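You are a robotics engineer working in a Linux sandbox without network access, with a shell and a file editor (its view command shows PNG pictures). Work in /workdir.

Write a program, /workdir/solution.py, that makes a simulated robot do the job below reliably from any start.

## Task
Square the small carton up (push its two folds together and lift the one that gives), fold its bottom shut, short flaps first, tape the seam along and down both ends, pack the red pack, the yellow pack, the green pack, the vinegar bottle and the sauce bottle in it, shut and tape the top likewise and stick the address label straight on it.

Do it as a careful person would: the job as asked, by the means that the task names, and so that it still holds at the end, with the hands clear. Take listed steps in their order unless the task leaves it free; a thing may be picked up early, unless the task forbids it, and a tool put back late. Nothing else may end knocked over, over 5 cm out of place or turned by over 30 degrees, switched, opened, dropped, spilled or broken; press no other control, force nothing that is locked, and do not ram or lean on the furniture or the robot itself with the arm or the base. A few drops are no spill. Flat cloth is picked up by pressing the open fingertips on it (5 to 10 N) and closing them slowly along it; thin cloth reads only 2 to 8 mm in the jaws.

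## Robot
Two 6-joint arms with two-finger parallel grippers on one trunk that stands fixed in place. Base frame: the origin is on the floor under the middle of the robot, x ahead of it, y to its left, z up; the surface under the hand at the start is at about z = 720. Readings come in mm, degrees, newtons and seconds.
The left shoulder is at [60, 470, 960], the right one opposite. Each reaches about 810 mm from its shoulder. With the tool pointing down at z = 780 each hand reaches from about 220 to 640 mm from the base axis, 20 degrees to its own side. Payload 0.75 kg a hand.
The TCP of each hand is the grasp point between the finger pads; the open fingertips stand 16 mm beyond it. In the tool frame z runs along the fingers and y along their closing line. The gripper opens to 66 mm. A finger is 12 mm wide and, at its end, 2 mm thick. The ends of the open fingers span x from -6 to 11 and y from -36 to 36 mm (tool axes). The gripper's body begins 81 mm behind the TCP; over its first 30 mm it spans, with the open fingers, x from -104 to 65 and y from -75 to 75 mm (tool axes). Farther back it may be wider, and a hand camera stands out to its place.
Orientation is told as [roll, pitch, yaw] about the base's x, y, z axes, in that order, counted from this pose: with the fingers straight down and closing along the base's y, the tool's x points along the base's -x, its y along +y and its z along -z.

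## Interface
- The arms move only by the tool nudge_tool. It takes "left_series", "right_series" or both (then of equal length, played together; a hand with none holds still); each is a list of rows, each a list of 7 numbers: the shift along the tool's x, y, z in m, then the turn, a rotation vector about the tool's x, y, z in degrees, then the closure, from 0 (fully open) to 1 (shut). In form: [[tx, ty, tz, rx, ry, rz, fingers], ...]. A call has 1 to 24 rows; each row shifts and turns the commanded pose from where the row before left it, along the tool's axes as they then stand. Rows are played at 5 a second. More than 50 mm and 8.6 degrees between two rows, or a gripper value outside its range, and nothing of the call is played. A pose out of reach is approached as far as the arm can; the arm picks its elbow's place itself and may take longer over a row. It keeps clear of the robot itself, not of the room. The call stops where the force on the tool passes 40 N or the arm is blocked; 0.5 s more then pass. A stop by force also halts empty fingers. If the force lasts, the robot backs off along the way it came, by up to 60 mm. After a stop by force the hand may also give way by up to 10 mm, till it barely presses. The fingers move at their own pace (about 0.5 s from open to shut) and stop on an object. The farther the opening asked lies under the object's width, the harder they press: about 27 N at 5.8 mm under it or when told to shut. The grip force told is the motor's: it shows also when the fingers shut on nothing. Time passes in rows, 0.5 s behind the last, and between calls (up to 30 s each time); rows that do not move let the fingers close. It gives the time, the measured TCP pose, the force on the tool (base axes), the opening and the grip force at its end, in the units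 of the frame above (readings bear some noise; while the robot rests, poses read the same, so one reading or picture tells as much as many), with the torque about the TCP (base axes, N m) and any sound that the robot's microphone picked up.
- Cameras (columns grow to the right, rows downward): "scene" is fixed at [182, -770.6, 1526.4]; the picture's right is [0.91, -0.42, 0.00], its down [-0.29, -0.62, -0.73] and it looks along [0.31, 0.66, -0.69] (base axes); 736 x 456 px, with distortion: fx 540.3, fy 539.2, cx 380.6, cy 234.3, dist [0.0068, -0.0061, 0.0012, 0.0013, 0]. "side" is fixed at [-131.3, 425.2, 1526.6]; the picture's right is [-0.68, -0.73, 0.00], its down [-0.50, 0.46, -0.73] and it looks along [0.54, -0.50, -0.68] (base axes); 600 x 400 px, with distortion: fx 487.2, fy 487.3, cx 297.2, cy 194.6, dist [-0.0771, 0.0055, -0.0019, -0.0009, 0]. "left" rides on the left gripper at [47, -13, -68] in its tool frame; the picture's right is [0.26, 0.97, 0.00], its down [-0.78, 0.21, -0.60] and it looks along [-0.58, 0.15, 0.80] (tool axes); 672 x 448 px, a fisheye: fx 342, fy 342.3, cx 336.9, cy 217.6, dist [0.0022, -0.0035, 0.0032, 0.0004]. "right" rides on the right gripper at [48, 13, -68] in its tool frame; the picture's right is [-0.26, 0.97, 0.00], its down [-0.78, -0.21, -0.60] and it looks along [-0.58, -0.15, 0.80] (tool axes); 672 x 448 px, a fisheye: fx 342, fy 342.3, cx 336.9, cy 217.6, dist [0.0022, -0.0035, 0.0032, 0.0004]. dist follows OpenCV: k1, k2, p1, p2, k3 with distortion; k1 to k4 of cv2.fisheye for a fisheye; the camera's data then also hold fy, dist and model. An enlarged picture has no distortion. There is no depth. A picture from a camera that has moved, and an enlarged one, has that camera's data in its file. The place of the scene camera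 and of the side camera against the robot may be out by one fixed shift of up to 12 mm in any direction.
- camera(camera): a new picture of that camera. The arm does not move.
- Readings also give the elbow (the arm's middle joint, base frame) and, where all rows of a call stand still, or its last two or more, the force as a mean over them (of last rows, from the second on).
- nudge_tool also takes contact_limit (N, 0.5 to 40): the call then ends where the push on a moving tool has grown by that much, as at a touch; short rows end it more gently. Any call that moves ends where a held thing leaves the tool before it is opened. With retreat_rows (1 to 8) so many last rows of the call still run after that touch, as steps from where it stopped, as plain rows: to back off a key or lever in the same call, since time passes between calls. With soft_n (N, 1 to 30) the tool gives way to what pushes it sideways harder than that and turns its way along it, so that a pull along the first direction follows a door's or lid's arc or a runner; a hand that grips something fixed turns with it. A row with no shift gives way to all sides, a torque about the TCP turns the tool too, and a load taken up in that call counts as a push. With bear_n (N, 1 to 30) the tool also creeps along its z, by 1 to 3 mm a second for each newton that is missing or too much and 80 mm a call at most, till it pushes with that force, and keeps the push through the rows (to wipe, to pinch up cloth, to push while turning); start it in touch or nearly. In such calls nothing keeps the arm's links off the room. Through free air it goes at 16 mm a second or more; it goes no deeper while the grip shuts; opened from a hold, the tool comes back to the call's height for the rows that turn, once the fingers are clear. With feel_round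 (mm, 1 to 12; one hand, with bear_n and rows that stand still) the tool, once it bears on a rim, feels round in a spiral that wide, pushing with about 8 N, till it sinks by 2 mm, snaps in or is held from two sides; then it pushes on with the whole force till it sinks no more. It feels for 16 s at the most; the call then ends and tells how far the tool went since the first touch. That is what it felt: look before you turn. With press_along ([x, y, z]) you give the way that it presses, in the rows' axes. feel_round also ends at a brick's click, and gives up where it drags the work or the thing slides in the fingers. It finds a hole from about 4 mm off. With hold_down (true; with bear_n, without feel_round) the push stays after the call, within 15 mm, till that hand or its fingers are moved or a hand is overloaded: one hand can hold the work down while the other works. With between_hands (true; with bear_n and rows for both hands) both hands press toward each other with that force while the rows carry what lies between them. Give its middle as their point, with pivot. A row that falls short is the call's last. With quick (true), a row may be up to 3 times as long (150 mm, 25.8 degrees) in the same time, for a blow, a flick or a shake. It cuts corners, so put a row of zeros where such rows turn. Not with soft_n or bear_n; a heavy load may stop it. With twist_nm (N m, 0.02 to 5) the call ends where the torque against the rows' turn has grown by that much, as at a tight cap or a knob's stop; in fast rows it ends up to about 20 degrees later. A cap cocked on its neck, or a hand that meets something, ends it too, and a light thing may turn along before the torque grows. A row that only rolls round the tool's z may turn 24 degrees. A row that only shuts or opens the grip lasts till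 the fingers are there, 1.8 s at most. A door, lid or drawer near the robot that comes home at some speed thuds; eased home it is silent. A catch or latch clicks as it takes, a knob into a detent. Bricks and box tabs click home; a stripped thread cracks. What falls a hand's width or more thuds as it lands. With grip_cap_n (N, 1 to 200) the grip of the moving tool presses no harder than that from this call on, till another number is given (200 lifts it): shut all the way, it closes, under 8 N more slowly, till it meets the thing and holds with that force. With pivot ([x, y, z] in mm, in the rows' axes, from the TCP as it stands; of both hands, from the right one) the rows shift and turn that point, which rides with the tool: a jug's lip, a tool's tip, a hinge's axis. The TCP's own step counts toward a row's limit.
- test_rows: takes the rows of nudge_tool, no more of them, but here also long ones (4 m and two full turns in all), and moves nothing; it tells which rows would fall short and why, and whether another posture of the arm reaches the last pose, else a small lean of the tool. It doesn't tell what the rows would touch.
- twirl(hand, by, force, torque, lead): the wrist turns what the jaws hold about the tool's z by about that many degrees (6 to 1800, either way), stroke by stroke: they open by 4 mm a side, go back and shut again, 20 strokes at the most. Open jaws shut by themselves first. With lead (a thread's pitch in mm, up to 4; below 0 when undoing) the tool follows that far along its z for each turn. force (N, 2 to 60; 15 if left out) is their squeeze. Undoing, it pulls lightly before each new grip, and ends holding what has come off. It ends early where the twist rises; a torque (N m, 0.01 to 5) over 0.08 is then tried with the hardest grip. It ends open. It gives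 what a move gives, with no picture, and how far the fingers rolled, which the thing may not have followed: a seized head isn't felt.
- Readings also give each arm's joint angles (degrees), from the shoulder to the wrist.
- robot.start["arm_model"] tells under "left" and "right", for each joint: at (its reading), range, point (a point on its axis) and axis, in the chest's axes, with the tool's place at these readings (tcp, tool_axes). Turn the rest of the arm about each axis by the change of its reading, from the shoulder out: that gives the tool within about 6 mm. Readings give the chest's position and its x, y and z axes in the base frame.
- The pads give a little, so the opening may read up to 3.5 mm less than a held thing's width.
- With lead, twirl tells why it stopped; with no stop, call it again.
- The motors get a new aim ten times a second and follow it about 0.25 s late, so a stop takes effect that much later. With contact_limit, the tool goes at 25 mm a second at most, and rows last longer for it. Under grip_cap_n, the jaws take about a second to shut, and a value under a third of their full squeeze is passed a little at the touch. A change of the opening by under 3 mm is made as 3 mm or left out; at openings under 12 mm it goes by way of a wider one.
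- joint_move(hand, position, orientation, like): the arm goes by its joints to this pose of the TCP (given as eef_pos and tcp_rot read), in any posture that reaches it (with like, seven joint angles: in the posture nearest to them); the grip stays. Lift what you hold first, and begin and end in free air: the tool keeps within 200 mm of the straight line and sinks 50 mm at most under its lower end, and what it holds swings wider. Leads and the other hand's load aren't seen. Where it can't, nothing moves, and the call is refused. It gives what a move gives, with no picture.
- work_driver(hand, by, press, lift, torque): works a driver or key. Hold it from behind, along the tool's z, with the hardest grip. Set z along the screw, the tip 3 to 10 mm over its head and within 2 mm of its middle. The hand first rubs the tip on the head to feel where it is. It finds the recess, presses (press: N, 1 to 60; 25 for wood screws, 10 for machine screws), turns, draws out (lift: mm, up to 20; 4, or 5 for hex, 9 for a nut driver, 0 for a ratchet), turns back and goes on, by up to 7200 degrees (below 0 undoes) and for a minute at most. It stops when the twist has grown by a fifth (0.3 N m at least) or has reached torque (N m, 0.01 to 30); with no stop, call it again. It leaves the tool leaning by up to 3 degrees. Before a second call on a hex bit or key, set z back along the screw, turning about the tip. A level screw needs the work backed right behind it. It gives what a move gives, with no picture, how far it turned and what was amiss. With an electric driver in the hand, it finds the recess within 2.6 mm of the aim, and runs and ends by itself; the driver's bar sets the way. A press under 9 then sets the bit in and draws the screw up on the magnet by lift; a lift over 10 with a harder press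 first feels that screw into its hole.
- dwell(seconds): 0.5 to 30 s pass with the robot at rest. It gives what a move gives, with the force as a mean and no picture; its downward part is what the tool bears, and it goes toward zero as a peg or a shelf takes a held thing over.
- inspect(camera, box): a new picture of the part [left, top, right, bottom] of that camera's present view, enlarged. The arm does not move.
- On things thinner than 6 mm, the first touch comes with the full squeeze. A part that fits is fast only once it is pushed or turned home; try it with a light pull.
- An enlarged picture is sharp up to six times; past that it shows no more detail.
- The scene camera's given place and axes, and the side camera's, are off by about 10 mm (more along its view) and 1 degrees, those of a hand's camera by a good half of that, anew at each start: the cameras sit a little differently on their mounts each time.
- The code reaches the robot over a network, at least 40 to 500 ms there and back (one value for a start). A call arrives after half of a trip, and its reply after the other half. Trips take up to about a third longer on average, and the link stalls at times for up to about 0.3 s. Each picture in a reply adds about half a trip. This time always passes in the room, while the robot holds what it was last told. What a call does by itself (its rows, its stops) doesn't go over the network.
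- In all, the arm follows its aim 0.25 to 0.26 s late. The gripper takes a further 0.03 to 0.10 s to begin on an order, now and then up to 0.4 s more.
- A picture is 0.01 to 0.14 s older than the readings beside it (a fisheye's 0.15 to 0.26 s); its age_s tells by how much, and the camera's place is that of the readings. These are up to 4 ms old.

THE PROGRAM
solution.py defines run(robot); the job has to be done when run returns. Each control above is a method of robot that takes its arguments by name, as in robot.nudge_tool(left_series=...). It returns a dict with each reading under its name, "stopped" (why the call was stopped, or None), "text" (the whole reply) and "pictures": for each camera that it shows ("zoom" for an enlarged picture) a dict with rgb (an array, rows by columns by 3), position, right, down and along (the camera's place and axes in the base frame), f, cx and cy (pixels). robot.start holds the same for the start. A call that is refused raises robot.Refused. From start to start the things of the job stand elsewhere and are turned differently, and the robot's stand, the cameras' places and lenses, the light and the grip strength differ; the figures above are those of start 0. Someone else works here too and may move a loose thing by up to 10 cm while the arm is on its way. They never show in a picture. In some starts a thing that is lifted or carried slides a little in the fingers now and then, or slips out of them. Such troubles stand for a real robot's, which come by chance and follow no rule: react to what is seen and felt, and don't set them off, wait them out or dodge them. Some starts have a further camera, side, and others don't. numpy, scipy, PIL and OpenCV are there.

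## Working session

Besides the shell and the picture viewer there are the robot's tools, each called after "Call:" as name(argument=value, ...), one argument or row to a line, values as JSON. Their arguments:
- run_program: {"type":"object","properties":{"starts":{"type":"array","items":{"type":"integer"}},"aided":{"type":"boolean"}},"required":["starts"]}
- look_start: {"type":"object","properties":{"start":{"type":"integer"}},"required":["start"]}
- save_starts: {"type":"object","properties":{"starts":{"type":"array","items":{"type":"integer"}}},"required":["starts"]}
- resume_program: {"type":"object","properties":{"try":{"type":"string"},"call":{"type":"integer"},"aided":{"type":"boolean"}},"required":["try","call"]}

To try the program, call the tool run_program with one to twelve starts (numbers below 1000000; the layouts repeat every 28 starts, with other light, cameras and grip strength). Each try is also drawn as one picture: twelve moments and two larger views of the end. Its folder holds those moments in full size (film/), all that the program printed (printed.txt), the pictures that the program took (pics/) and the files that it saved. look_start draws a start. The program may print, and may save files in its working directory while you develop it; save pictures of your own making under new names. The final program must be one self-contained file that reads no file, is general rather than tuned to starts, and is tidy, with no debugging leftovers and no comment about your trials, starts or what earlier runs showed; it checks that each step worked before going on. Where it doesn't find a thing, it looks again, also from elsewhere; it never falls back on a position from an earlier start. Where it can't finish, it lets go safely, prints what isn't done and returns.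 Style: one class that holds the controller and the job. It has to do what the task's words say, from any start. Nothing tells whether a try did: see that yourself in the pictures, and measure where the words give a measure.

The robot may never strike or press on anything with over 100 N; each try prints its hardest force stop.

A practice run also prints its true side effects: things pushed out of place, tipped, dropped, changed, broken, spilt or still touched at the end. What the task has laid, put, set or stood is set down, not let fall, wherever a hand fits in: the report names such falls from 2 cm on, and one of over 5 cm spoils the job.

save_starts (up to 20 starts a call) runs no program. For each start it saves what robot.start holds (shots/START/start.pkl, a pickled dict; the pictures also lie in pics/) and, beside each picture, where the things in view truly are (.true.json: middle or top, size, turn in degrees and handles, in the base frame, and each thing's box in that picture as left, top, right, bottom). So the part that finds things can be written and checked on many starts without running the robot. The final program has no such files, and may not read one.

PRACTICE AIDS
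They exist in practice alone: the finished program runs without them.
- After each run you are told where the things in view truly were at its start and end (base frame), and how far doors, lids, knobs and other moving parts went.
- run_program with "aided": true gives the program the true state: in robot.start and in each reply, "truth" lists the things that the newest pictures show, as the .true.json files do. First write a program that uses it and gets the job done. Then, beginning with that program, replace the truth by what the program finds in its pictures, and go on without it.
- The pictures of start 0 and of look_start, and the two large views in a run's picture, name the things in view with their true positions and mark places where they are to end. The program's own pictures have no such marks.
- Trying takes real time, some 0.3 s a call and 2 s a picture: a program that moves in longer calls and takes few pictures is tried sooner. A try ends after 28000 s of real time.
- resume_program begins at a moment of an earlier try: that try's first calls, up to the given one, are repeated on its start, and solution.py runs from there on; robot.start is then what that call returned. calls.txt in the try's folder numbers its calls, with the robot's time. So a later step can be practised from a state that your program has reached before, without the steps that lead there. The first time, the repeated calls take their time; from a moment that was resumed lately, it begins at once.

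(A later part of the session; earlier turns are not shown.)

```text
truly, parts that move: small carton left bottom flap turns from 90 (shut) to 0 (open) degrees: 0 at the start, 0 to 98.6 on the way, 89.7 at the end; small carton front bottom flap turns from 90 (shut) to 0 (open) degrees: 0 at the start, -11.8 to 90.3 on the way, 90 at the end; small carton back bottom flap turns from 90 (shut) to 0 (open) degrees: 0 at the start, -9.3 to 90.3 on the way, 90 at the end; small carton left wall turns from 90 (shut) to 0 (open) degrees: 2 at the start, 2 to 135 on the way, 87.8 at the end; small carton right bottom flap turns from 90 (shut) to 0 (open) degrees: -0 at the start, -0 to 99.7 on the way, 89.7 at the end; bench scale tare button slides from 0 (shut) to 2 (open) mm: -0 at the start, -0 to -0 on the way, -0 at the end; small carton back wall turns from 90 (shut) to 0 (open) degrees: 178 at the start, 45 to 178 on the way, 92.2 at the end; bench scale power button slides from 0 (shut) to 2 (open) mm: -0 at the start, -0 to -0 on the way, -0 at the end
Trouble in standing it bottom up: the carton slipped
Trouble in standing it bottom up: the carton slipped
Trouble in packing the green pack: the green pack has been moved
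The carton is packed, taped and labelled.

start 248: the program ran to its end; ended at 1399 s after 975 calls; force stops 0; side effects: none; picture: runs/114_start248/film.png
truly, at the start (base frame, mm): small carton middle [424.0, 18.0, 722.0], turned -83.0 degrees; red pack middle [423.0, 402.0, 782.0], turned -168.0 degrees; small carton inside top [362.0, 11.0, 798.0], turned -83.0 degrees; yellow pack middle [442.0, 329.0, 782.0], turned -165.0 degrees; green pack middle [461.0, 256.0, 782.0], turned -162.0 degrees; vinegar bottle middle [338.0, 349.0, 772.0], turned -166.0 degrees; sauce bottle middle [361.0, 262.0, 772.0], turned -166.0 degrees; address label middle [459.0, -331.0, 795.0], turned -83.0 degrees; small carton left bottom flap middle [318.0, 41.0, 728.0], turned to 0.0 degrees (shut 90.0, open 0.0); small carton front bottom flap middle [318.0, 6.0, 722.0], turned to 0.0 degrees (shut 90.0, open 0.0); small carton left wall middle [420.0, 53.0, 728.0], turned to 2.0 degrees (shut 90.0, open 0.0); small carton back bottom flap middle [336.0, -143.0, 731.0], turned to 0.0 degrees (shut 90.0, open 0.0); small carton back wall middle [441.0, -131.0, 731.0], turned to 178.0 degrees (shut 90.0, open 0.0); small carton left top flap middle [522.0, 65.0, 728.0], turned to 0.0 degrees (shut 90.0, open 0.0); sampler tray middle [403.0, 319.0, 727.0], turned -166.0 degrees; small carton front top flap middle [530.0, 30.0, 722.0], turned to 0.0 degrees (shut 90.0, open 0.0)
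truly, at the end (base frame, mm): small carton middle [431.0, -61.0, 790.0], turned -41.0 degrees; red pack middle [335.0, -96.0, 783.0], turned -137.0 degrees; small carton inside top [381.0, -119.0, 728.0], turned -41.0 degrees; yellow pack middle [375.0, -127.0, 780.0], turned -131.0 degrees; green pack middle [416.0, -163.0, 783.0], turned 53.0 degrees; vinegar bottle middle [400.0, -69.0, 769.0], turned 93.0 degrees; sauce bottle middle [429.0, -92.0, 769.0], turned 154.0 degrees; address label middle [408.0, -98.0, 860.0], turned 50.0 degrees; small carton back top flap middle [358.0, -150.0, 858.0], turned to 90.2 degrees (shut 90.0, open 0.0); small carton right top flap middle [438.0, -168.0, 854.0], turned to 89.9 degrees (shut 90.0, open 0.0); small carton back wall middle [333.0, -179.0, 790.0], turned to 91.1 degrees (shut 90.0, open 0.0); small carton front top flap middle [406.0, -90.0, 858.0], turned to 90.2 degrees (shut 90.0, open 0.0); small carton left top flap middle [327.0, -71.0, 854.0], turned to 89.9 degrees (shut 90.0, open 0.0); small carton right wall middle [467.0, -193.0, 790.0], turned to 88.9 degrees (shut 90.0, open 0.0); sampler tray middle [403.0, 319.0, 727.0], turned -165.0 degrees; label feeder middle [485.0, -328.0, 757.0], turned -83.0 degrees
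truly, parts that move: small carton left bottom flap turns from 90 (shut) to 0 (open) degrees: 0 at the start, 0 to 98.9 on the way, 89.7 at the end; small carton front bottom flap turns from 90 (shut) to 0 (open) degrees: 0 at the start, 0 to 90.3 on the way, 90 at the end; small carton left wall turns from 90 (shut) to 0 (open) degrees: 2 at the start, 2 to 135 on the way, 88.9 at the end; small carton back bottom flap turns from 90 (shut) to 0 (open) degrees: 0 at the start, 0 to 90.3 on the way, 90 at the end; small carton back wall turns from 90 (shut) to 0 (open) degrees: 178 at the start, 45 to 178 on the way, 91.1 at the end; small carton left top flap turns from 90 (shut) to 0 (open) degrees: 0 at the start, 0 to 99 on the way, 89.9 at the end; small carton front top flap turns from 90 (shut) to 0 (open) degrees: 0 at the start, 0 to 90.3 on the way, 90.2 at the end; small carton right bottom flap turns from 90 (shut) to 0 (open) degrees: -0 at the start, -0 to 99.9 on the way, 89.7 at the end
The carton is packed, taped and labelled.

start 249: the program ran to its end; ended at 747 s after 451 calls; force stops 1, the hardest at 40 N; side effects: none; picture: runs/114_start249/film.png
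truly, at the start (base frame, mm): small carton middle [360.0, 95.0, 722.0], turned -90.0 degrees; red pack middle [502.0, 321.0, 782.0], turned 27.0 degrees; small carton inside top [298.0, 95.0, 798.0], turned -90.0 degrees; yellow pack middle [465.0, 386.0, 782.0], turned 30.0 degrees; green pack middle [428.0, 451.0, 782.0], turned 33.0 degrees; vinegar bottle middle [570.0, 394.0, 772.0], turned 30.0 degrees; sauce bottle middle [526.0, 472.0, 772.0], turned 30.0 degrees; address label middle [440.0, -271.0, 795.0], turned -93.0 degrees; small carton back wall middle [360.0, -54.0, 731.0], turned to 178.0 degrees (shut 90.0, open 0.0); small carton back bottom flap middle [254.0, -54.0, 731.0], turned to 0.0 degrees (shut 90.0, open 0.0); small carton back top flap middle [467.0, -54.0, 731.0], turned to 0.0 degrees (shut 90.0, open 0.0); small carton left wall middle [360.0, 131.0, 728.0], turned to 2.0 degrees (shut 90.0, open 0.0); small carton front bottom flap middle [254.0, 95.0, 722.0], turned to 0.0 degrees (shut 90.0, open 0.0); small carton front top flap middle [467.0, 95.0, 722.0], turned to 0.0 degrees (shut 90.0, open 0.0); small carton left bottom flap middle [258.0, 131.0, 728.0], turned to 0.0 degrees (shut 90.0, open 0.0); small carton left top flap middle [463.0, 131.0, 728.0], turned to 0.0 degrees (shut 90.0, open 0.0)
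truly, at the end (base frame, mm): small carton middle [458.0, -15.0, 780.0], turned -43.0 degrees; red pack middle [502.0, 321.0, 782.0], turned 27.0 degrees; small carton inside top [391.0, -86.0, 764.0], turned -43.0 degrees; yellow pack middle [465.0, 386.0, 782.0], turned 30.0 degrees; green pack middle [428.0, 451.0, 782.0], turned 33.0 degrees; vinegar bottle middle [570.0, 394.0, 772.0], turned 30.0 degrees; sauce bottle middle [526.0, 472.0, 772.0], turned 30.0 degrees; address label middle [441.0, -272.0, 795.0], turned -93.0 degrees; small carton back top flap middle [401.0, -76.0, 948.0], turned to -0.2 degrees (shut 90.0, open 0.0); small carton back wall middle [366.0, -114.0, 855.0], turned to 90.2 degrees (shut 90.0, open 0.0); small carton left top flap middle [364.0, 48.0, 907.0], turned to 0.0 degrees (shut 90.0, open 0.0); small carton right top flap middle [528.0, -105.0, 907.0], turned to -0.0 degrees (shut 90.0, open 0.0); label feeder middle [467.0, -274.0, 757.0], turned -93.0 degrees; small carton right wall middle [493.0, -141.0, 818.0], turned to 89.8 degrees (shut 90.0, open 0.0); red tape gun middle [484.0, -431.0, 749.0], turned 13.0 degrees; small carton back bottom flap middle [366.0, -114.0, 777.0], turned to 90.1 degrees (shut 90.0, open 0.0)
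truly, parts that move: small carton back wall turns from 90 (shut) to 0 (open) degrees: 178 at the start, 45 to 178 on the way, 90.2 at the end; small carton back bottom flap turns from 90 (shut) to 0 (open) degrees: 0 at the start, 0 to 90.3 on the way, 90.1 at the end; small carton back top flap turns from 90 (shut) to 0 (open) degrees: 0 at the start, -0.2 to 3 on the way, -0.2 at the end; small carton left wall turns from 90 (shut) to 0 (open) degrees: 2 at the start, 2 to 135 on the way, 89.8 at the end; small carton front bottom flap turns from 90 (shut) to 0 (open) degrees: 0 at the start, 0 to 90.3 on the way, 90.3 at the end; small carton front top flap turns from 90 (shut) to 0 (open) degrees: 0 at the start, 0 to 1.9 on the way, 1.3 at the end; small carton left bottom flap turns from 90 (shut) to 0 (open) degrees: 0 at the start, 0 to 100.2 on the way, 89.8 at the end; small carton left top flap turns from 90 (shut) to 0 (open) degrees: 0 at the start, 0 to 0 on the way, 0 at the end
Trouble in turning the carton upright: a move ended early (stopped in row 6 (left hand): the force on the tool passed its limit at 40 N (the readings are from after the stop); the commanded pose is now the measured one)
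Trouble in turning the carton upright: the box is not to be seen
Trouble in turning the carton upright: the box is not to be seen
Trouble in turning the carton upright: the box is not to be seen
Not done: turning the carton upright, packing the red pack, packing the yellow pack, packing the green pack, packing the vinegar bottle, packing the sauce bottle, folding the top, taping the top, sticking the label on, drawing the hands clear.

start 250: the program ran to its end; ended at 1367 s after 987 calls; force stops 0; side effects: none; picture: runs/114_start250/film.png
truly, at the start (base frame, mm): small carton middle [362.0, -123.0, 722.0], turned -81.0 degrees; red pack middle [302.0, 161.0, 782.0], turned -36.0 degrees; small carton inside top [301.0, -133.0, 798.0], turned -81.0 degrees; yellow pack middle [344.0, 224.0, 782.0], turned -33.0 degrees; green pack middle [385.0, 287.0, 782.0], turned -30.0 degrees; vinegar bottle middle [398.0, 134.0, 772.0], turned -33.0 degrees; sauce bottle middle [448.0, 209.0, 772.0], turned -33.0 degrees; address label middle [489.0, -465.0, 795.0], turned -95.0 degrees; small carton left bottom flap middle [255.0, -105.0, 728.0], turned to 0.0 degrees (shut 90.0, open 0.0); small carton front bottom flap middle [257.0, -140.0, 722.0], turned to 0.0 degrees (shut 90.0, open 0.0); small carton left wall middle [356.0, -88.0, 728.0], turned to 2.0 degrees (shut 90.0, open 0.0); sampler tray middle [377.0, 202.0, 727.0], turned -33.0 degrees; small carton back bottom flap middle [281.0, -288.0, 731.0], turned to 0.0 degrees (shut 90.0, open 0.0); small carton back wall middle [386.0, -271.0, 731.0], turned to 178.0 degrees (shut 90.0, open 0.0); small carton left top flap middle [458.0, -72.0, 728.0], turned to 0.0 degrees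 (shut 90.0, open 0.0); small carton right bottom flap middle [290.0, -322.0, 724.0], turned to -0.0 degrees (shut 90.0, open 0.0)
truly, at the end (base frame, mm): small carton middle [417.0, -84.0, 790.0], turned -40.0 degrees; red pack middle [325.0, -117.0, 783.0], turned -131.0 degrees; small carton inside top [368.0, -143.0, 728.0], turned -40.0 degrees; yellow pack middle [365.0, -150.0, 780.0], turned -129.0 degrees; green pack middle [415.0, -173.0, 783.0], turned 31.0 degrees; vinegar bottle middle [389.0, -89.0, 769.0], turned -134.0 degrees; sauce bottle middle [416.0, -115.0, 769.0], turned 44.0 degrees; address label middle [399.0, -124.0, 860.0], turned 50.0 degrees; small carton back top flap middle [348.0, -177.0, 858.0], turned to 90.2 degrees (shut 90.0, open 0.0); small carton right top flap middle [426.0, -193.0, 854.0], turned to 89.9 degrees (shut 90.0, open 0.0); small carton back wall middle [324.0, -206.0, 790.0], turned to 92.6 degrees (shut 90.0, open 0.0); small carton front top flap middle [392.0, -113.0, 858.0], turned to 90.2 degrees (shut 90.0, open 0.0); small carton left top flap middle [314.0, -97.0, 854.0], turned to 89.9 degrees (shut 90.0, open 0.0); small carton right wall middle [456.0, -216.0, 790.0], turned to 87.4 degrees (shut 90.0, open 0.0); sampler tray middle [377.0, 202.0, 727.0], turned -33.0 degrees; small carton left wall middle [284.0, -74.0, 790.0], turned to 87.4 degrees (shut 90.0, open 0.0)
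truly, parts that move: small carton left bottom flap turns from 90 (shut) to 0 (open) degrees: 0 at the start, 0 to 98.8 on the way, 89.7 at the end; small carton front bottom flap turns from 90 (shut) to 0 (open) degrees: 0 at the start, -1.8 to 90.3 on the way, 90 at the end; small carton left wall turns from 90 (shut) to 0 (open) degrees: 2 at the start, 2 to 135 on the way, 87.4 at the end; small carton back bottom flap turns from 90 (shut) to 0 (open) degrees: 0 at the start, -1.9 to 90.3 on the way, 90 at the end; small carton back wall turns from 90 (shut) to 0 (open) degrees: 178 at the start, 45 to 178 on the way, 92.6 at the end; small carton left top flap turns from 90 (shut) to 0 (open) degrees: 0 at the start, 0 to 98.6 on the way, 89.9 at the end; small carton right bottom flap turns from 90 (shut) to 0 (open) degrees: -0 at the start, -0 to 99.7 on the way, 89.7 at the end; bench scale tare button slides from 0 (shut) to 2 (open) mm: -0 at the start, -0 to -0 on the way, -0 at the end
The carton is packed, taped and labelled.

start 251: the program ran to its end; ended at 1574 s after 1120 calls; force stops 0; side effects: none; picture: runs/114_start251/film.png
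truly, at the start (base frame, mm): small carton middle [478.0, -26.0, 722.0], turned -84.0 degrees; red pack middle [640.0, 321.0, 782.0], turned 126.0 degrees; small carton inside top [416.0, -33.0, 798.0], turned -84.0 degrees; yellow pack middle [582.0, 274.0, 782.0], turned 129.0 degrees; green pack middle [523.0, 227.0, 782.0], turned 132.0 degrees; vinegar bottle middle [557.0, 376.0, 772.0], turned 129.0 degrees; sauce bottle middle [487.0, 319.0, 772.0], turned 129.0 degrees; address label middle [528.0, -366.0, 795.0], turned -102.0 degrees; small carton left bottom flap middle [372.0, -3.0, 728.0], turned to 0.0 degrees (shut 90.0, open 0.0); small carton front bottom flap middle [372.0, -38.0, 722.0], turned to 0.0 degrees (shut 90.0, open 0.0); small carton back bottom flap middle [389.0, -187.0, 731.0], turned to 0.0 degrees (shut 90.0, open 0.0); small carton right bottom flap middle [397.0, -221.0, 724.0], turned to -0.0 degrees (shut 90.0, open 0.0); small carton left wall middle [474.0, 9.0, 728.0], turned to 2.0 degrees (shut 90.0, open 0.0); small carton back wall middle [495.0, -175.0, 731.0], turned to 178.0 degrees (shut 90.0, open 0.0); small carton right wall middle [499.0, -210.0, 724.0], turned to 2.0 degrees (shut 90.0, open 0.0); sampler tray middle [557.0, 305.0, 727.0], turned 129.0 degrees
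truly, at the end (base frame, mm): small carton middle [479.0, -82.0, 790.0], turned -43.0 degrees; red pack middle [385.0, -103.0, 783.0], turned -113.0 degrees; small carton inside top [427.0, -138.0, 728.0], turned -43.0 degrees; yellow pack middle [420.0, -147.0, 780.0], turned -133.0 degrees; green pack middle [457.0, -185.0, 783.0], turned -130.0 degrees; vinegar bottle middle [449.0, -87.0, 769.0], turned -123.0 degrees; sauce bottle middle [476.0, -113.0, 769.0], turned -123.0 degrees; address label middle [406.0, -162.0, 860.0], turned 47.0 degrees; small carton back top flap middle [401.0, -167.0, 858.0], turned to 90.1 degrees (shut 90.0, open 0.0); small carton right top flap middle [481.0, -189.0, 854.0], turned to 89.8 degrees (shut 90.0, open 0.0); small carton back wall middle [375.0, -195.0, 790.0], turned to 90.3 degrees (shut 90.0, open 0.0); small carton left top flap middle [373.0, -88.0, 854.0], turned to 89.8 degrees (shut 90.0, open 0.0); small carton front top flap middle [453.0, -110.0, 858.0], turned to 90.1 degrees (shut 90.0, open 0.0); small carton right wall middle [509.0, -215.0, 790.0], turned to 89.7 degrees (shut 90.0, open 0.0); label feeder middle [554.0, -371.0, 757.0], turned -102.0 degrees; small carton left wall middle [345.0, -62.0, 790.0], turned to 89.7 degrees (shut 90.0, open 0.0)
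truly, parts that move: small carton left bottom flap turns from 90 (shut) to 0 (open) degrees: 0 at the start, 0 to 99.2 on the way, 89.7 at the end; small carton front bottom flap turns from 90 (shut) to 0 (open) degrees: 0 at the start, 0 to 90.3 on the way, 90 at the end; small carton back bottom flap turns from 90 (shut) to 0 (open) degrees: 0 at the start, 0 to 90.3 on the way, 90 at the end; small carton right bottom flap turns from 90 (shut) to 0 (open) degrees: -0 at the start, -0 to 99.3 on the way, 89.7 at the end; small carton left wall turns from 90 (shut) to 0 (open) degrees: 2 at the start, 2 to 135 on the way, 89.7 at the end; small carton back wall turns from 90 (shut) to 0 (open) degrees: 178 at the start, 45 to 178 on the way, 90.3 at the end; small carton right wall turns from 90 (shut) to 0 (open) degrees: 2 at the start, 2 to 135 on the way, 89.7 at the end; bench scale tare button slides from 0 (shut) to 2 (open) mm: -0 at the start, -0 to -0 on the way, -0 at the end
The carton is packed, taped and labelled.

start 252: the program ran to its end; ended at 1401 s after 1025 calls; force stops 0; side effects: none; picture: runs/114_start252/film.png
truly, at the start (base frame, mm): small carton middle [460.0, -76.0, 722.0], turned -87.0 degrees; red pack middle [355.0, 174.0, 782.0], turned -14.0 degrees; small carton inside top [398.0, -80.0, 798.0], turned -87.0 degrees; yellow pack middle [370.0, 247.0, 782.0], turned -11.0 degrees; green pack middle [384.0, 321.0, 782.0], turned -8.0 degrees; vinegar bottle middle [454.0, 185.0, 772.0], turned -11.0 degrees; sauce bottle middle [472.0, 274.0, 772.0], turned -11.0 degrees; address label middle [460.0, -409.0, 795.0], turned -84.0 degrees; small carton left bottom flap middle [356.0, -47.0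, 728.0], turned to 0.0 degrees (shut 90.0, open 0.0); small carton front bottom flap middle [354.0, -82.0, 722.0], turned to 0.0 degrees (shut 90.0, open 0.0); sampler tray middle [409.0, 240.0, 727.0], turned -11.0 degrees; small carton left wall middle [458.0, -41.0, 728.0], turned to 2.0 degrees (shut 90.0, open 0.0); small carton back bottom flap middle [363.0, -232.0, 731.0], turned to 0.0 degrees (shut 90.0, open 0.0); small carton back wall middle [469.0, -226.0, 731.0], turned to 178.0 degrees (shut 90.0, open 0.0); small carton right bottom flap middle [369.0, -267.0, 724.0], turned to -0.0 degrees (shut 90.0, open 0.0); small carton left top flap middle [560.0, -35.0, 728.0], turned to 0.0 degrees (shut 90.0, open 0.0)
truly, at the end (base frame, mm): small carton middle [434.0, -103.0, 790.0], turned -41.0 degrees; red pack middle [337.0, -133.0, 783.0], turned 43.0 degrees; small carton inside top [384.0, -160.0, 728.0], turned -41.0 degrees; yellow pack middle [378.0, -166.0, 780.0], turned 48.0 degrees; green pack middle [418.0, -204.0, 783.0], turned 51.0 degrees; vinegar bottle middle [404.0, -110.0, 771.0], turned -83.0 degrees; sauce bottle middle [432.0, -133.0, 771.0], turned -29.0 degrees; address label middle [406.0, -137.0, 860.0], turned 49.0 degrees; small carton back top flap middle [358.0, -190.0, 858.0], turned to 90.2 degrees (shut 90.0, open 0.0); small carton right top flap middle [439.0, -209.0, 854.0], turned to 89.9 degrees (shut 90.0, open 0.0); small carton back wall middle [333.0, -219.0, 790.0], turned to 90.2 degrees (shut 90.0, open 0.0); small carton front top flap middle [409.0, -131.0, 858.0], turned to 90.2 degrees (shut 90.0, open 0.0); small carton left top flap middle [328.0, -112.0, 854.0], turned to 89.9 degrees (shut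 90.0, open 0.0); small carton right wall middle [468.0, -234.0, 790.0], turned to 89.8 degrees (shut 90.0, open 0.0); label feeder middle [486.0, -406.0, 757.0], turned -84.0 degrees; sampler tray middle [409.0, 240.0, 727.0], turned -11.0 degrees
truly, parts that move: small carton left bottom flap turns from 90 (shut) to 0 (open) degrees: 0 at the start, 0 to 101.6 on the way, 89.7 at the end; small carton front bottom flap turns from 90 (shut) to 0 (open) degrees: 0 at the start, 0 to 90.3 on the way, 90 at the end; small carton left wall turns from 90 (shut) to 0 (open) degrees: 2 at the start, 2 to 135 on the way, 89.8 at the end; small carton back bottom flap turns from 90 (shut) to 0 (open) degrees: 0 at the start, 0 to 90.3 on the way, 90 at the end; small carton back wall turns from 90 (shut) to 0 (open) degrees: 178 at the start, 45 to 178 on the way, 90.2 at the end; small carton right bottom flap turns from 90 (shut) to 0 (open) degrees: -0 at the start, -0 to 99 on the way, 89.7 at the end; small carton left top flap turns from 90 (shut) to 0 (open) degrees: 0 at the start, 0 to 100.2 on the way, 89.9 at the end; bench scale tare button slides from 0 (shut) to 2 (open) mm: -0 at the start, -0 to -0 on the way, -0 at the end
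The carton is packed, taped and labelled.

start 253: the program ran to its end; ended at 1678 s after 1145 calls; force stops 0; side effects: none; picture: runs/114_start253/film.png
truly, at the start (base frame, mm): small carton middle [424.0, 18.0, 722.0], turned -83.0 degrees; red pack middle [563.0, 334.0, 782.0], turned 107.0 degrees; small carton inside top [362.0, 11.0, 798.0], turned -83.0 degrees; yellow pack middle [493.0, 308.0, 782.0], turned 110.0 degrees; green pack middle [422.0, 283.0, 782.0], turned 113.0 degrees; vinegar bottle middle [503.0, 413.0, 772.0], turned 110.0 degrees; sauce bottle middle [418.0, 382.0, 772.0], turned 110.0 degrees; address label middle [459.0, -331.0, 795.0], turned -83.0 degrees; small carton left bottom flap middle [318.0, 41.0, 728.0], turned to 0.0 degrees (shut 90.0, open 0.0); small carton front bottom flap middle [318.0, 6.0, 722.0], turned to 0.0 degrees (shut 90.0, open 0.0); small carton left wall middle [420.0, 53.0, 728.0], turned to 2.0 degrees (shut 90.0, open 0.0); small carton back bottom flap middle [336.0, -143.0, 731.0], turned to 0.0 degrees (shut 90.0, open 0.0); small carton back wall middle [441.0, -131.0, 731.0], turned to 178.0 degrees (shut 90.0, open 0.0); small carton left top flap middle [522.0, 65.0, 728.0], turned to 0.0 degrees (shut 90.0, open 0.0); small carton front top flap middle [530.0, 30.0, 722.0], turned to 0.0 degrees (shut 90.0, open 0.0); small carton back top flap middle [547.0, -118.0, 731.0], turned to 0.0 degrees (shut 90.0, open 0.0)
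truly, at the end (base frame, mm): small carton middle [402.0, -30.0, 790.0], turned -41.0 degrees; red pack middle [302.0, -63.0, 783.0], turned -136.0 degrees; small carton inside top [352.0, -87.0, 728.0], turned -41.0 degrees; yellow pack middle [343.0, -97.0, 780.0], turned -131.0 degrees; green pack middle [386.0, -133.0, 783.0], turned -124.0 degrees; vinegar bottle middle [371.0, -38.0, 769.0], turned 98.0 degrees; sauce bottle middle [400.0, -62.0, 769.0], turned 99.0 degrees; address label middle [377.0, -65.0, 860.0], turned 49.0 degrees; small carton back top flap middle [329.0, -120.0, 858.0], turned to 90.1 degrees (shut 90.0, open 0.0); small carton right top flap middle [408.0, -138.0, 854.0], turned to 89.8 degrees (shut 90.0, open 0.0); small carton back wall middle [304.0, -148.0, 790.0], turned to 91.7 degrees (shut 90.0, open 0.0); small carton right wall middle [437.0, -162.0, 790.0], turned to 88.3 degrees (shut 90.0, open 0.0); label feeder middle [485.0, -328.0, 757.0], turned -83.0 degrees; small carton front top flap middle [377.0, -58.0, 858.0], turned to 90.2 degrees (shut 90.0, open 0.0); small carton left top flap middle [298.0, -40.0, 854.0], turned to 89.8 degrees (shut 90.0, open 0.0); sampler tray middle [479.0, 346.0, 727.0], turned 110.0 degrees
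truly, parts that move: small carton left bottom flap turns from 90 (shut) to 0 (open) degrees: 0 at the start, 0 to 98.6 on the way, 89.7 at the end; small carton front bottom flap turns from 90 (shut) to 0 (open) degrees: 0 at the start, -1.2 to 90.3 on the way, 90 at the end; small carton left wall turns from 90 (shut) to 0 (open) degrees: 2 at the start, 2 to 135 on the way, 88.3 at the end; small carton back bottom flap turns from 90 (shut) to 0 (open) degrees: 0 at the start, -1.6 to 90.3 on the way, 90 at the end; small carton back wall turns from 90 (shut) to 0 (open) degrees: 178 at the start, 45 to 178 on the way, 91.7 at the end; small carton left top flap turns from 90 (shut) to 0 (open) degrees: 0 at the start, 0 to 101.7 on the way, 89.8 at the end; small carton front top flap turns from 90 (shut) to 0 (open) degrees: 0 at the start, 0 to 90.4 on the way, 90.2 at the end; small carton back top flap turns from 90 (shut) to 0 (open) degrees: 0 at the start, -0.1 to 90.3 on the way, 90.1 at the end
The carton is packed, taped and labelled.

start 254: the program ran to its end; ended at 1661 s after 1145 calls; force stops 0; side effects: none; picture: runs/114_start254/film.png
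truly, at the start (base frame, mm): small carton middle [447.0, -24.0, 722.0], turned -80.0 degrees; red pack middle [625.0, 317.0, 782.0], turned 148.0 degrees; small carton inside top [386.0, -35.0, 798.0], turned -80.0 degrees; yellow pack middle [589.0, 252.0, 782.0], turned 151.0 degrees; green pack middle [553.0, 186.0, 782.0], turned 154.0 degrees; vinegar bottle middle [528.0, 337.0, 772.0], turned 151.0 degrees; sauce bottle middle [484.0, 258.0, 772.0], turned 151.0 degrees; address label middle [553.0, -359.0, 795.0], turned -77.0 degrees; small carton left bottom flap middle [340.0, -8.0, 728.0], turned to 0.0 degrees (shut 90.0, open 0.0); small carton front bottom flap middle [343.0, -43.0, 722.0], turned to 0.0 degrees (shut 90.0, open 0.0); small carton back bottom flap middle [369.0, -191.0, 731.0], turned to 0.0 degrees (shut 90.0, open 0.0); small carton left wall middle [441.0, 10.0, 728.0], turned to 2.0 degrees (shut 90.0, open 0.0); small carton back wall middle [473.0, -172.0, 731.0], turned to 178.0 degrees (shut 90.0, open 0.0); small carton right bottom flap middle [379.0, -224.0, 724.0], turned to -0.0 degrees (shut 90.0, open 0.0); small carton right wall middle [480.0, -207.0, 724.0], turned to 2.0 degrees (shut 90.0, open 0.0); small carton left top flap middle [542.0, 28.0, 728.0], turned to 0.0 degrees (shut 90.0, open 0.0)
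truly, at the end (base frame, mm): small carton middle [438.0, -88.0, 790.0], turned -42.0 degrees; red pack middle [338.0, -114.0, 783.0], turned 45.0 degrees; small carton inside top [387.0, -145.0, 728.0], turned -42.0 degrees; yellow pack middle [382.0, -153.0, 780.0], turned 49.0 degrees; green pack middle [419.0, -188.0, 783.0], turned 53.0 degrees; vinegar bottle middle [410.0, -95.0, 771.0], turned 166.0 degrees; sauce bottle middle [438.0, -115.0, 769.0], turned -161.0 degrees; address label middle [367.0, -171.0, 860.0], turned 48.0 degrees; small carton back top flap middle [361.0, -175.0, 858.0], turned to 90.1 degrees (shut 90.0, open 0.0); small carton right top flap middle [442.0, -195.0, 854.0], turned to 89.8 degrees (shut 90.0, open 0.0); small carton back wall middle [336.0, -203.0, 790.0], turned to 90.3 degrees (shut 90.0, open 0.0); small carton front top flap middle [412.0, -116.0, 858.0], turned to 90.1 degrees (shut 90.0, open 0.0); small carton left top flap middle [332.0, -96.0, 854.0], turned to 89.8 degrees (shut 90.0, open 0.0); small carton right wall middle [470.0, -220.0, 790.0], turned to 89.7 degrees (shut 90.0, open 0.0); small carton left wall middle [303.0, -71.0, 790.0], turned to 89.7 degrees (shut 90.0, open 0.0); small carton back bottom flap middle [361.0, -175.0, 722.0], turned to 90.0 degrees (shut 90.0, open 0.0)
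truly, parts that move: small carton left bottom flap turns from 90 (shut) to 0 (open) degrees: 0 at the start, 0 to 100.3 on the way, 89.7 at the end; small carton front bottom flap turns from 90 (shut) to 0 (open) degrees: 0 at the start, -0.1 to 90.3 on the way, 90 at the end; small carton back bottom flap turns from 90 (shut) to 0 (open) degrees: 0 at the start, 0 to 90.4 on the way, 90 at the end; small carton left wall turns from 90 (shut) to 0 (open) degrees: 2 at the start, 2 to 135 on the way, 89.7 at the end; small carton back wall turns from 90 (shut) to 0 (open) degrees: 178 at the start, 45 to 178 on the way, 90.3 at the end; small carton right bottom flap turns from 90 (shut) to 0 (open) degrees: -0 at the start, -0 to 98.9 on the way, 89.7 at the end; small carton right wall turns from 90 (shut) to 0 (open) degrees: 2 at the start, 2 to 135 on the way, 89.7 at the end; small carton left top flap turns from 90 (shut) to 0 (open) degrees: 0 at the start, 0 to 102 on the way, 89.8 at the end
Trouble in taping the bottom: the tape does not lie along the seam and down both ends
The carton is packed, taped and labelled.

start 255: the program ran to its end; ended at 1438 s after 1026 calls; force stops 0; side effects: none; picture: runs/114_start255/film.png
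truly, at the start (base frame, mm): small carton middle [424.0, -32.0, 722.0], turned -83.0 degrees; red pack middle [249.0, 310.0, 782.0], turned -82.0 degrees; small carton inside top [362.0, -39.0, 798.0], turned -83.0 degrees; yellow pack middle [322.0, 324.0, 782.0], turned -79.0 degrees; green pack middle [396.0, 339.0, 782.0], turned -76.0 degrees; vinegar bottle middle [297.0, 222.0, 772.0], turned -79.0 degrees; sauce bottle middle [385.0, 240.0, 772.0], turned -79.0 degrees; address label middle [459.0, -381.0, 795.0], turned -83.0 degrees; small carton left bottom flap middle [318.0, -9.0, 728.0], turned to 0.0 degrees (shut 90.0, open 0.0); small carton left wall middle [420.0, 3.0, 728.0], turned to 2.0 degrees (shut 90.0, open 0.0); small carton front bottom flap middle [318.0, -44.0, 722.0], turned to 0.0 degrees (shut 90.0, open 0.0); small carton back bottom flap middle [336.0, -193.0, 731.0], turned to 0.0 degrees (shut 90.0, open 0.0); small carton left top flap middle [522.0, 15.0, 728.0], turned to 0.0 degrees (shut 90.0, open 0.0); small carton back wall middle [441.0, -181.0, 731.0], turned to 178.0 degrees (shut 90.0, open 0.0); small carton front top flap middle [530.0, -20.0, 722.0], turned to 0.0 degrees (shut 90.0, open 0.0); small carton right bottom flap middle [344.0, -228.0, 724.0], turned to -0.0 degrees (shut 90.0, open 0.0)
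truly, at the end (base frame, mm): small carton middle [424.0, -89.0, 790.0], turned -41.0 degrees; red pack middle [329.0, -120.0, 783.0], turned -135.0 degrees; small carton inside top [374.0, -147.0, 728.0], turned -41.0 degrees; yellow pack middle [367.0, -155.0, 780.0], turned -130.0 degrees; address label middle [403.0, -124.0, 860.0], turned 49.0 degrees; small carton back top flap middle [351.0, -178.0, 858.0], turned to 90.2 degrees (shut 90.0, open 0.0); small carton right top flap middle [431.0, -196.0, 854.0], turned to 89.9 degrees (shut 90.0, open 0.0); small carton back wall middle [326.0, -207.0, 790.0], turned to 91.1 degrees (shut 90.0, open 0.0); small carton front top flap middle [400.0, -118.0, 858.0], turned to 90.2 degrees (shut 90.0, open 0.0); small carton left top flap middle [320.0, -99.0, 854.0], turned to 89.9 degrees (shut 90.0, open 0.0); small carton right wall middle [460.0, -221.0, 790.0], turned to 88.9 degrees (shut 90.0, open 0.0); sampler tray middle [330.0, 285.0, 727.0], turned -79.0 degrees; label feeder middle [485.0, -378.0, 757.0], turned -83.0 degrees; small carton left wall middle [291.0, -75.0, 790.0], turned to 88.9 degrees (shut 90.0, open 0.0); small carton back bottom flap middle [351.0, -178.0, 722.0], turned to 90.0 degrees (shut 90.0, open 0.0); small carton right bottom flap middle [431.0, -196.0, 725.0], turned to 89.7 degrees (shut 90.0, open 0.0)
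truly, parts that move: small carton left bottom flap turns from 90 (shut) to 0 (open) degrees: 0 at the start, 0 to 98.5 on the way, 89.7 at the end; small carton left wall turns from 90 (shut) to 0 (open) degrees: 2 at the start, 2 to 135 on the way, 88.9 at the end; small carton front bottom flap turns from 90 (shut) to 0 (open) degrees: 0 at the start, 0 to 90.3 on the way, 90 at the end; small carton back bottom flap turns from 90 (shut) to 0 (open) degrees: 0 at the start, 0 to 90.3 on the way, 90 at the end; small carton left top flap turns from 90 (shut) to 0 (open) degrees: 0 at the start, 0 to 98.7 on the way, 89.9 at the end; small carton back wall turns from 90 (shut) to 0 (open) degrees: 178 at the start, 45 to 178 on the way, 91.1 at the end; small carton front top flap turns from 90 (shut) to 0 (open) degrees: 0 at the start, 0 to 90.3 on the way, 90.2 at the end; small carton right bottom flap turns from 90 (shut) to 0 (open) degrees: -0 at the start, -0 to 99.9 on the way, 89.7 at the end
The carton is packed, taped and labelled.

start 256: the program ran to its end; ended at 2477 s after 1468 calls; force stops 0; side effects: none; picture: runs/114_start256/film.png
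truly, at the start (base frame, mm): small carton middle [386.0, -14.0, 722.0], turned -86.0 degrees; red pack middle [443.0, 307.0, 782.0], turned -105.0 degrees; small carton inside top [324.0, -18.0, 798.0], turned -86.0 degrees; yellow pack middle [516.0, 291.0, 782.0], turned -102.0 degrees; green pack middle [590.0, 275.0, 782.0], turned -99.0 degrees; vinegar bottle middle [452.0, 207.0, 772.0], turned -102.0 degrees; sauce bottle middle [540.0, 189.0, 772.0], turned -102.0 degrees; address label middle [433.0, -372.0, 795.0], turned -75.0 degrees; small carton back bottom flap middle [289.0, -170.0, 731.0], turned to 0.0 degrees (shut 90.0, open 0.0); small carton back wall middle [396.0, -163.0, 731.0], turned to 178.0 degrees (shut 90.0, open 0.0); small carton front bottom flap middle [280.0, -20.0, 722.0], turned to 0.0 degrees (shut 90.0, open 0.0); small carton left bottom flap middle [282.0, 15.0, 728.0], turned to 0.0 degrees (shut 90.0, open 0.0); small carton left wall middle [384.0, 21.0, 728.0], turned to 2.0 degrees (shut 90.0, open 0.0); small carton back top flap middle [502.0, -157.0, 731.0], turned to 0.0 degrees (shut 90.0, open 0.0); small carton front top flap middle [492.0, -7.0, 722.0], turned to 0.0 degrees (shut 90.0, open 0.0); small carton left top flap middle [486.0, 28.0, 728.0], turned to 0.0 degrees (shut 90.0, open 0.0)
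truly, at the end (base frame, mm): small carton middle [419.0, -71.0, 790.0], turned -42.0 degrees; red pack middle [320.0, -103.0, 783.0], turned -143.0 degrees; yellow pack middle [356.0, -137.0, 780.0], turned -129.0 degrees; green pack middle [397.0, -176.0, 783.0], turned -129.0 degrees; vinegar bottle middle [387.0, -79.0, 769.0], turned 67.0 degrees; sauce bottle middle [416.0, -103.0, 769.0], turned -113.0 degrees; address label middle [342.0, -151.0, 860.0], turned 47.0 degrees; small carton back top flap middle [343.0, -159.0, 858.0], turned to 90.0 degrees (shut 90.0, open 0.0); small carton right top flap middle [422.0, -179.0, 854.0], turned to 89.8 degrees (shut 90.0, open 0.0); small carton back wall middle [317.0, -187.0, 790.0], turned to 91.0 degrees (shut 90.0, open 0.0); small carton front top flap middle [393.0, -100.0, 858.0], turned to 90.1 degrees (shut 90.0, open 0.0); small carton left top flap middle [314.0, -79.0, 854.0], turned to 89.8 degrees (shut 90.0, open 0.0); small carton right wall middle [451.0, -204.0, 790.0], turned to 89.0 degrees (shut 90.0, open 0.0); label feeder middle [458.0, -365.0, 757.0], turned -75.0 degrees; small carton back bottom flap middle [343.0, -159.0, 722.0], turned to 90.0 degrees (shut 90.0, open 0.0); small carton left wall middle [285.0, -54.0, 790.0], turned to 89.0 degrees (shut 90.0, open 0.0)
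truly, parts that move: small carton back bottom flap turns from 90 (shut) to 0 (open) degrees: 0 at the start, 0 to 90.3 on the way, 90 at the end; small carton back wall turns from 90 (shut) to 0 (open) degrees: 178 at the start, 45 to 178 on the way, 91 at the end; small carton front bottom flap turns from 90 (shut) to 0 (open) degrees: 0 at the start, 0 to 90.3 on the way, 90 at the end; small carton left bottom flap turns from 90 (shut) to 0 (open) degrees: 0 at the start, 0 to 99.1 on the way, 89.7 at the end; small carton left wall turns from 90 (shut) to 0 (open) degrees: 2 at the start, 2 to 135 on the way, 89 at the end; small carton back top flap turns from 90 (shut) to 0 (open) degrees: 0 at the start, -1.5 to 90.3 on the way, 90 at the end; small carton front top flap turns from 90 (shut) to 0 (open) degrees: 0 at the start, 0 to 90.4 on the way, 90.1 at the end; small carton left top flap turns from 90 (shut) to 0 (open) degrees: 0 at the start, 0 to 102.2 on the way, 89.8 at the end
Trouble in taping the bottom: the tape does not lie along the seam and down both ends
Trouble in taping the bottom: the tape does not lie along the seam and down both ends
Trouble in taping the bottom: the tape does not lie along the seam and down both ends
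The carton is packed, taped and labelled.
```

View /workdir/runs/114_start246/film.png

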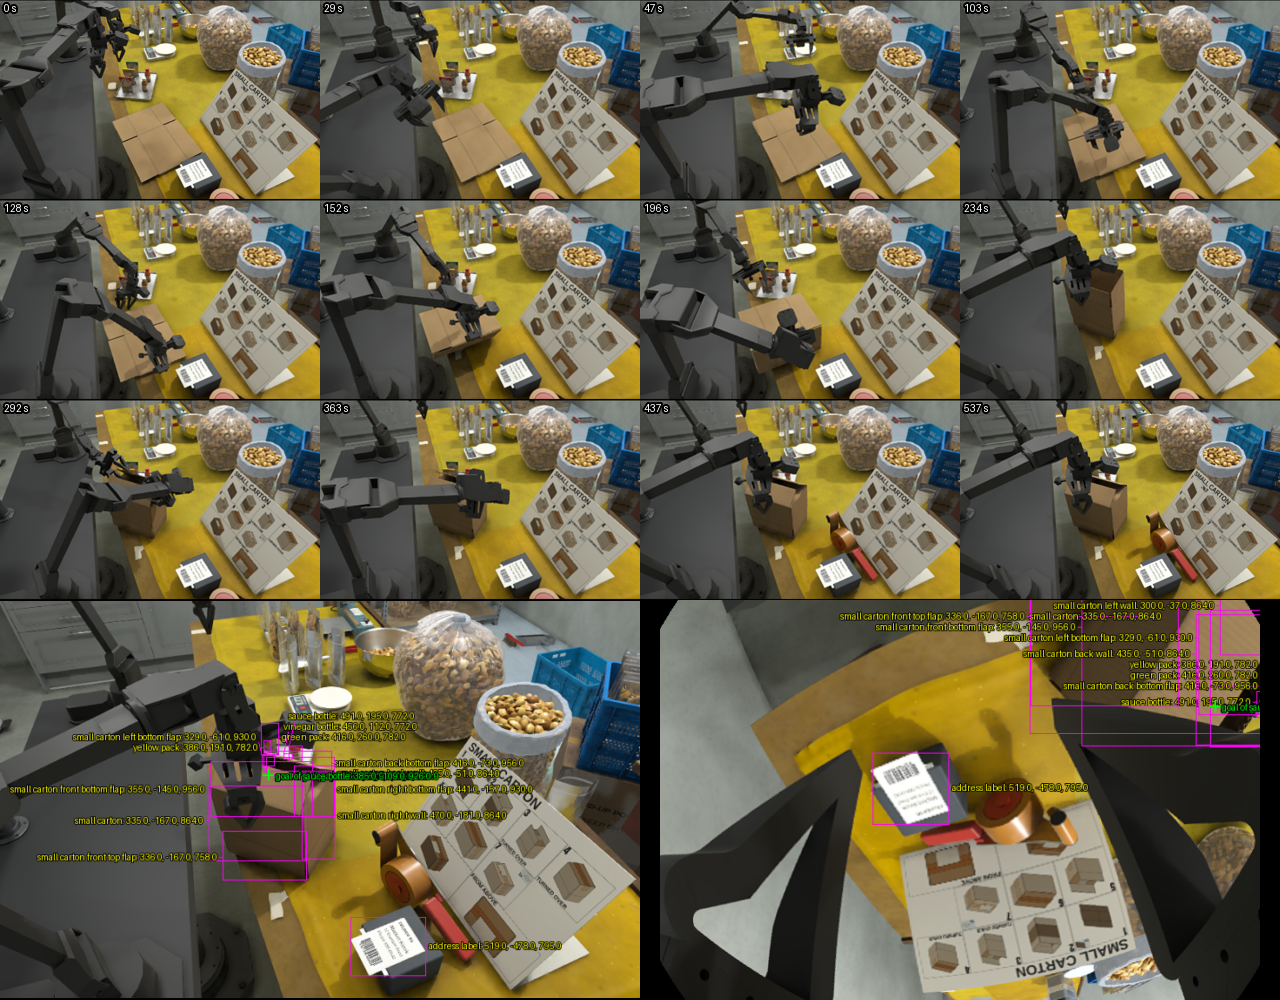

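```bash
cd /workdir; ls runs/114_start246 runs/114_start246/film; ls runs/114_start246/pics | tail -30; tail -75 runs/114_start246/calls.txt | cut -c1-150
```

```text
runs/114_start246:
calls.txt
film
film.png
pics
printed.txt
solution.py

runs/114_start246/film:
00_0s.png
01_29s.png
02_47s.png
03_103s.png
04_128s.png
05_152s.png
06_196s.png
07_234s.png
08_292s.png
09_363s.png
10_437s.png
11_537s.png
260_right.json
260_right.png
266_right.json
266_right.png
278_left.json
278_left.png
297_left.json
297_left.png
298_right.json
298_right.png
303_right.json
303_right.png
306_right.json
306_right.png
317_left.json
317_left.png
318_right.json
318_right.png
322_right.json
322_right.png
325_right.json
325_right.png
336_left.json
336_left.png
337_right.json
337_right.png
342_right.json
342_right.png
345_right.json
345_right.png
239 380.2 s nudge_tool
240 381.6 s nudge_tool
241 385.3 s nudge_tool
242 386.1 s nudge_tool
243 387.0 s nudge_tool
244 387.2 s camera
245 389.7 s nudge_tool
246 390.6 s nudge_tool
247 391.9 s nudge_tool
248 393.6 s nudge_tool
249 394.9 s nudge_tool
250 396.2 s nudge_tool
251 397.5 s nudge_tool
252 398.8 s nudge_tool
253 404.3 s nudge_tool
254 407.9 s nudge_tool
255 409.2 s nudge_tool
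256 411.5 s nudge_tool
257 413.8 s nudge_tool
258 417.5 s nudge_tool
259 420.2 s nudge_tool
260 422.9 s nudge_tool
261 423.8 s nudge_tool
262 423.9 s camera
263 424.2 s camera
264 437.0 s nudge_tool
265 440.7 s nudge_tool
266 441.5 s nudge_tool
267 441.7 s camera
268 444.7 s nudge_tool
269 445.5 s nudge_tool
270 445.7 s camera
271 449.5 s nudge_tool
272 450.6 s nudge_tool
273 451.9 s nudge_tool
274 454.2 s nudge_tool
275 456.6 s nudge_tool
276 457.9 s nudge_tool
277 458.9 s nudge_tool
278 461.4 s nudge_tool
279 462.4 s nudge_tool
280 462.5 s camera
281 462.8 s camera
282 474.6 s nudge_tool
283 479.2 s nudge_tool
284 480.1 s nudge_tool
285 480.2 s camera
286 483.2 s nudge_tool
287 484.1 s nudge_tool
288 484.2 s camera
289 488.6 s nudge_tool
290 489.7 s nudge_tool
291 491.0 s nudge_tool
292 493.3 s nudge_tool
293 495.6 s nudge_tool
294 496.9 s nudge_tool
295 498.0 s nudge_tool
296 500.6 s nudge_tool
297 501.5 s nudge_tool
298 501.6 s camera
299 501.9 s camera
300 514.4 s nudge_tool
301 518.9 s nudge_tool
302 519.7 s nudge_tool
303 519.9 s camera
304 522.9 s nudge_tool
305 523.7 s nudge_tool
306 523.9 s camera
307 528.2 s nudge_tool
308 529.2 s nudge_tool
309 530.5 s nudge_tool
310 532.8 s nudge_tool
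311 535.1 s nudge_tool
312 536.3 s nudge_tool
313 537.4 s nudge_tool
```

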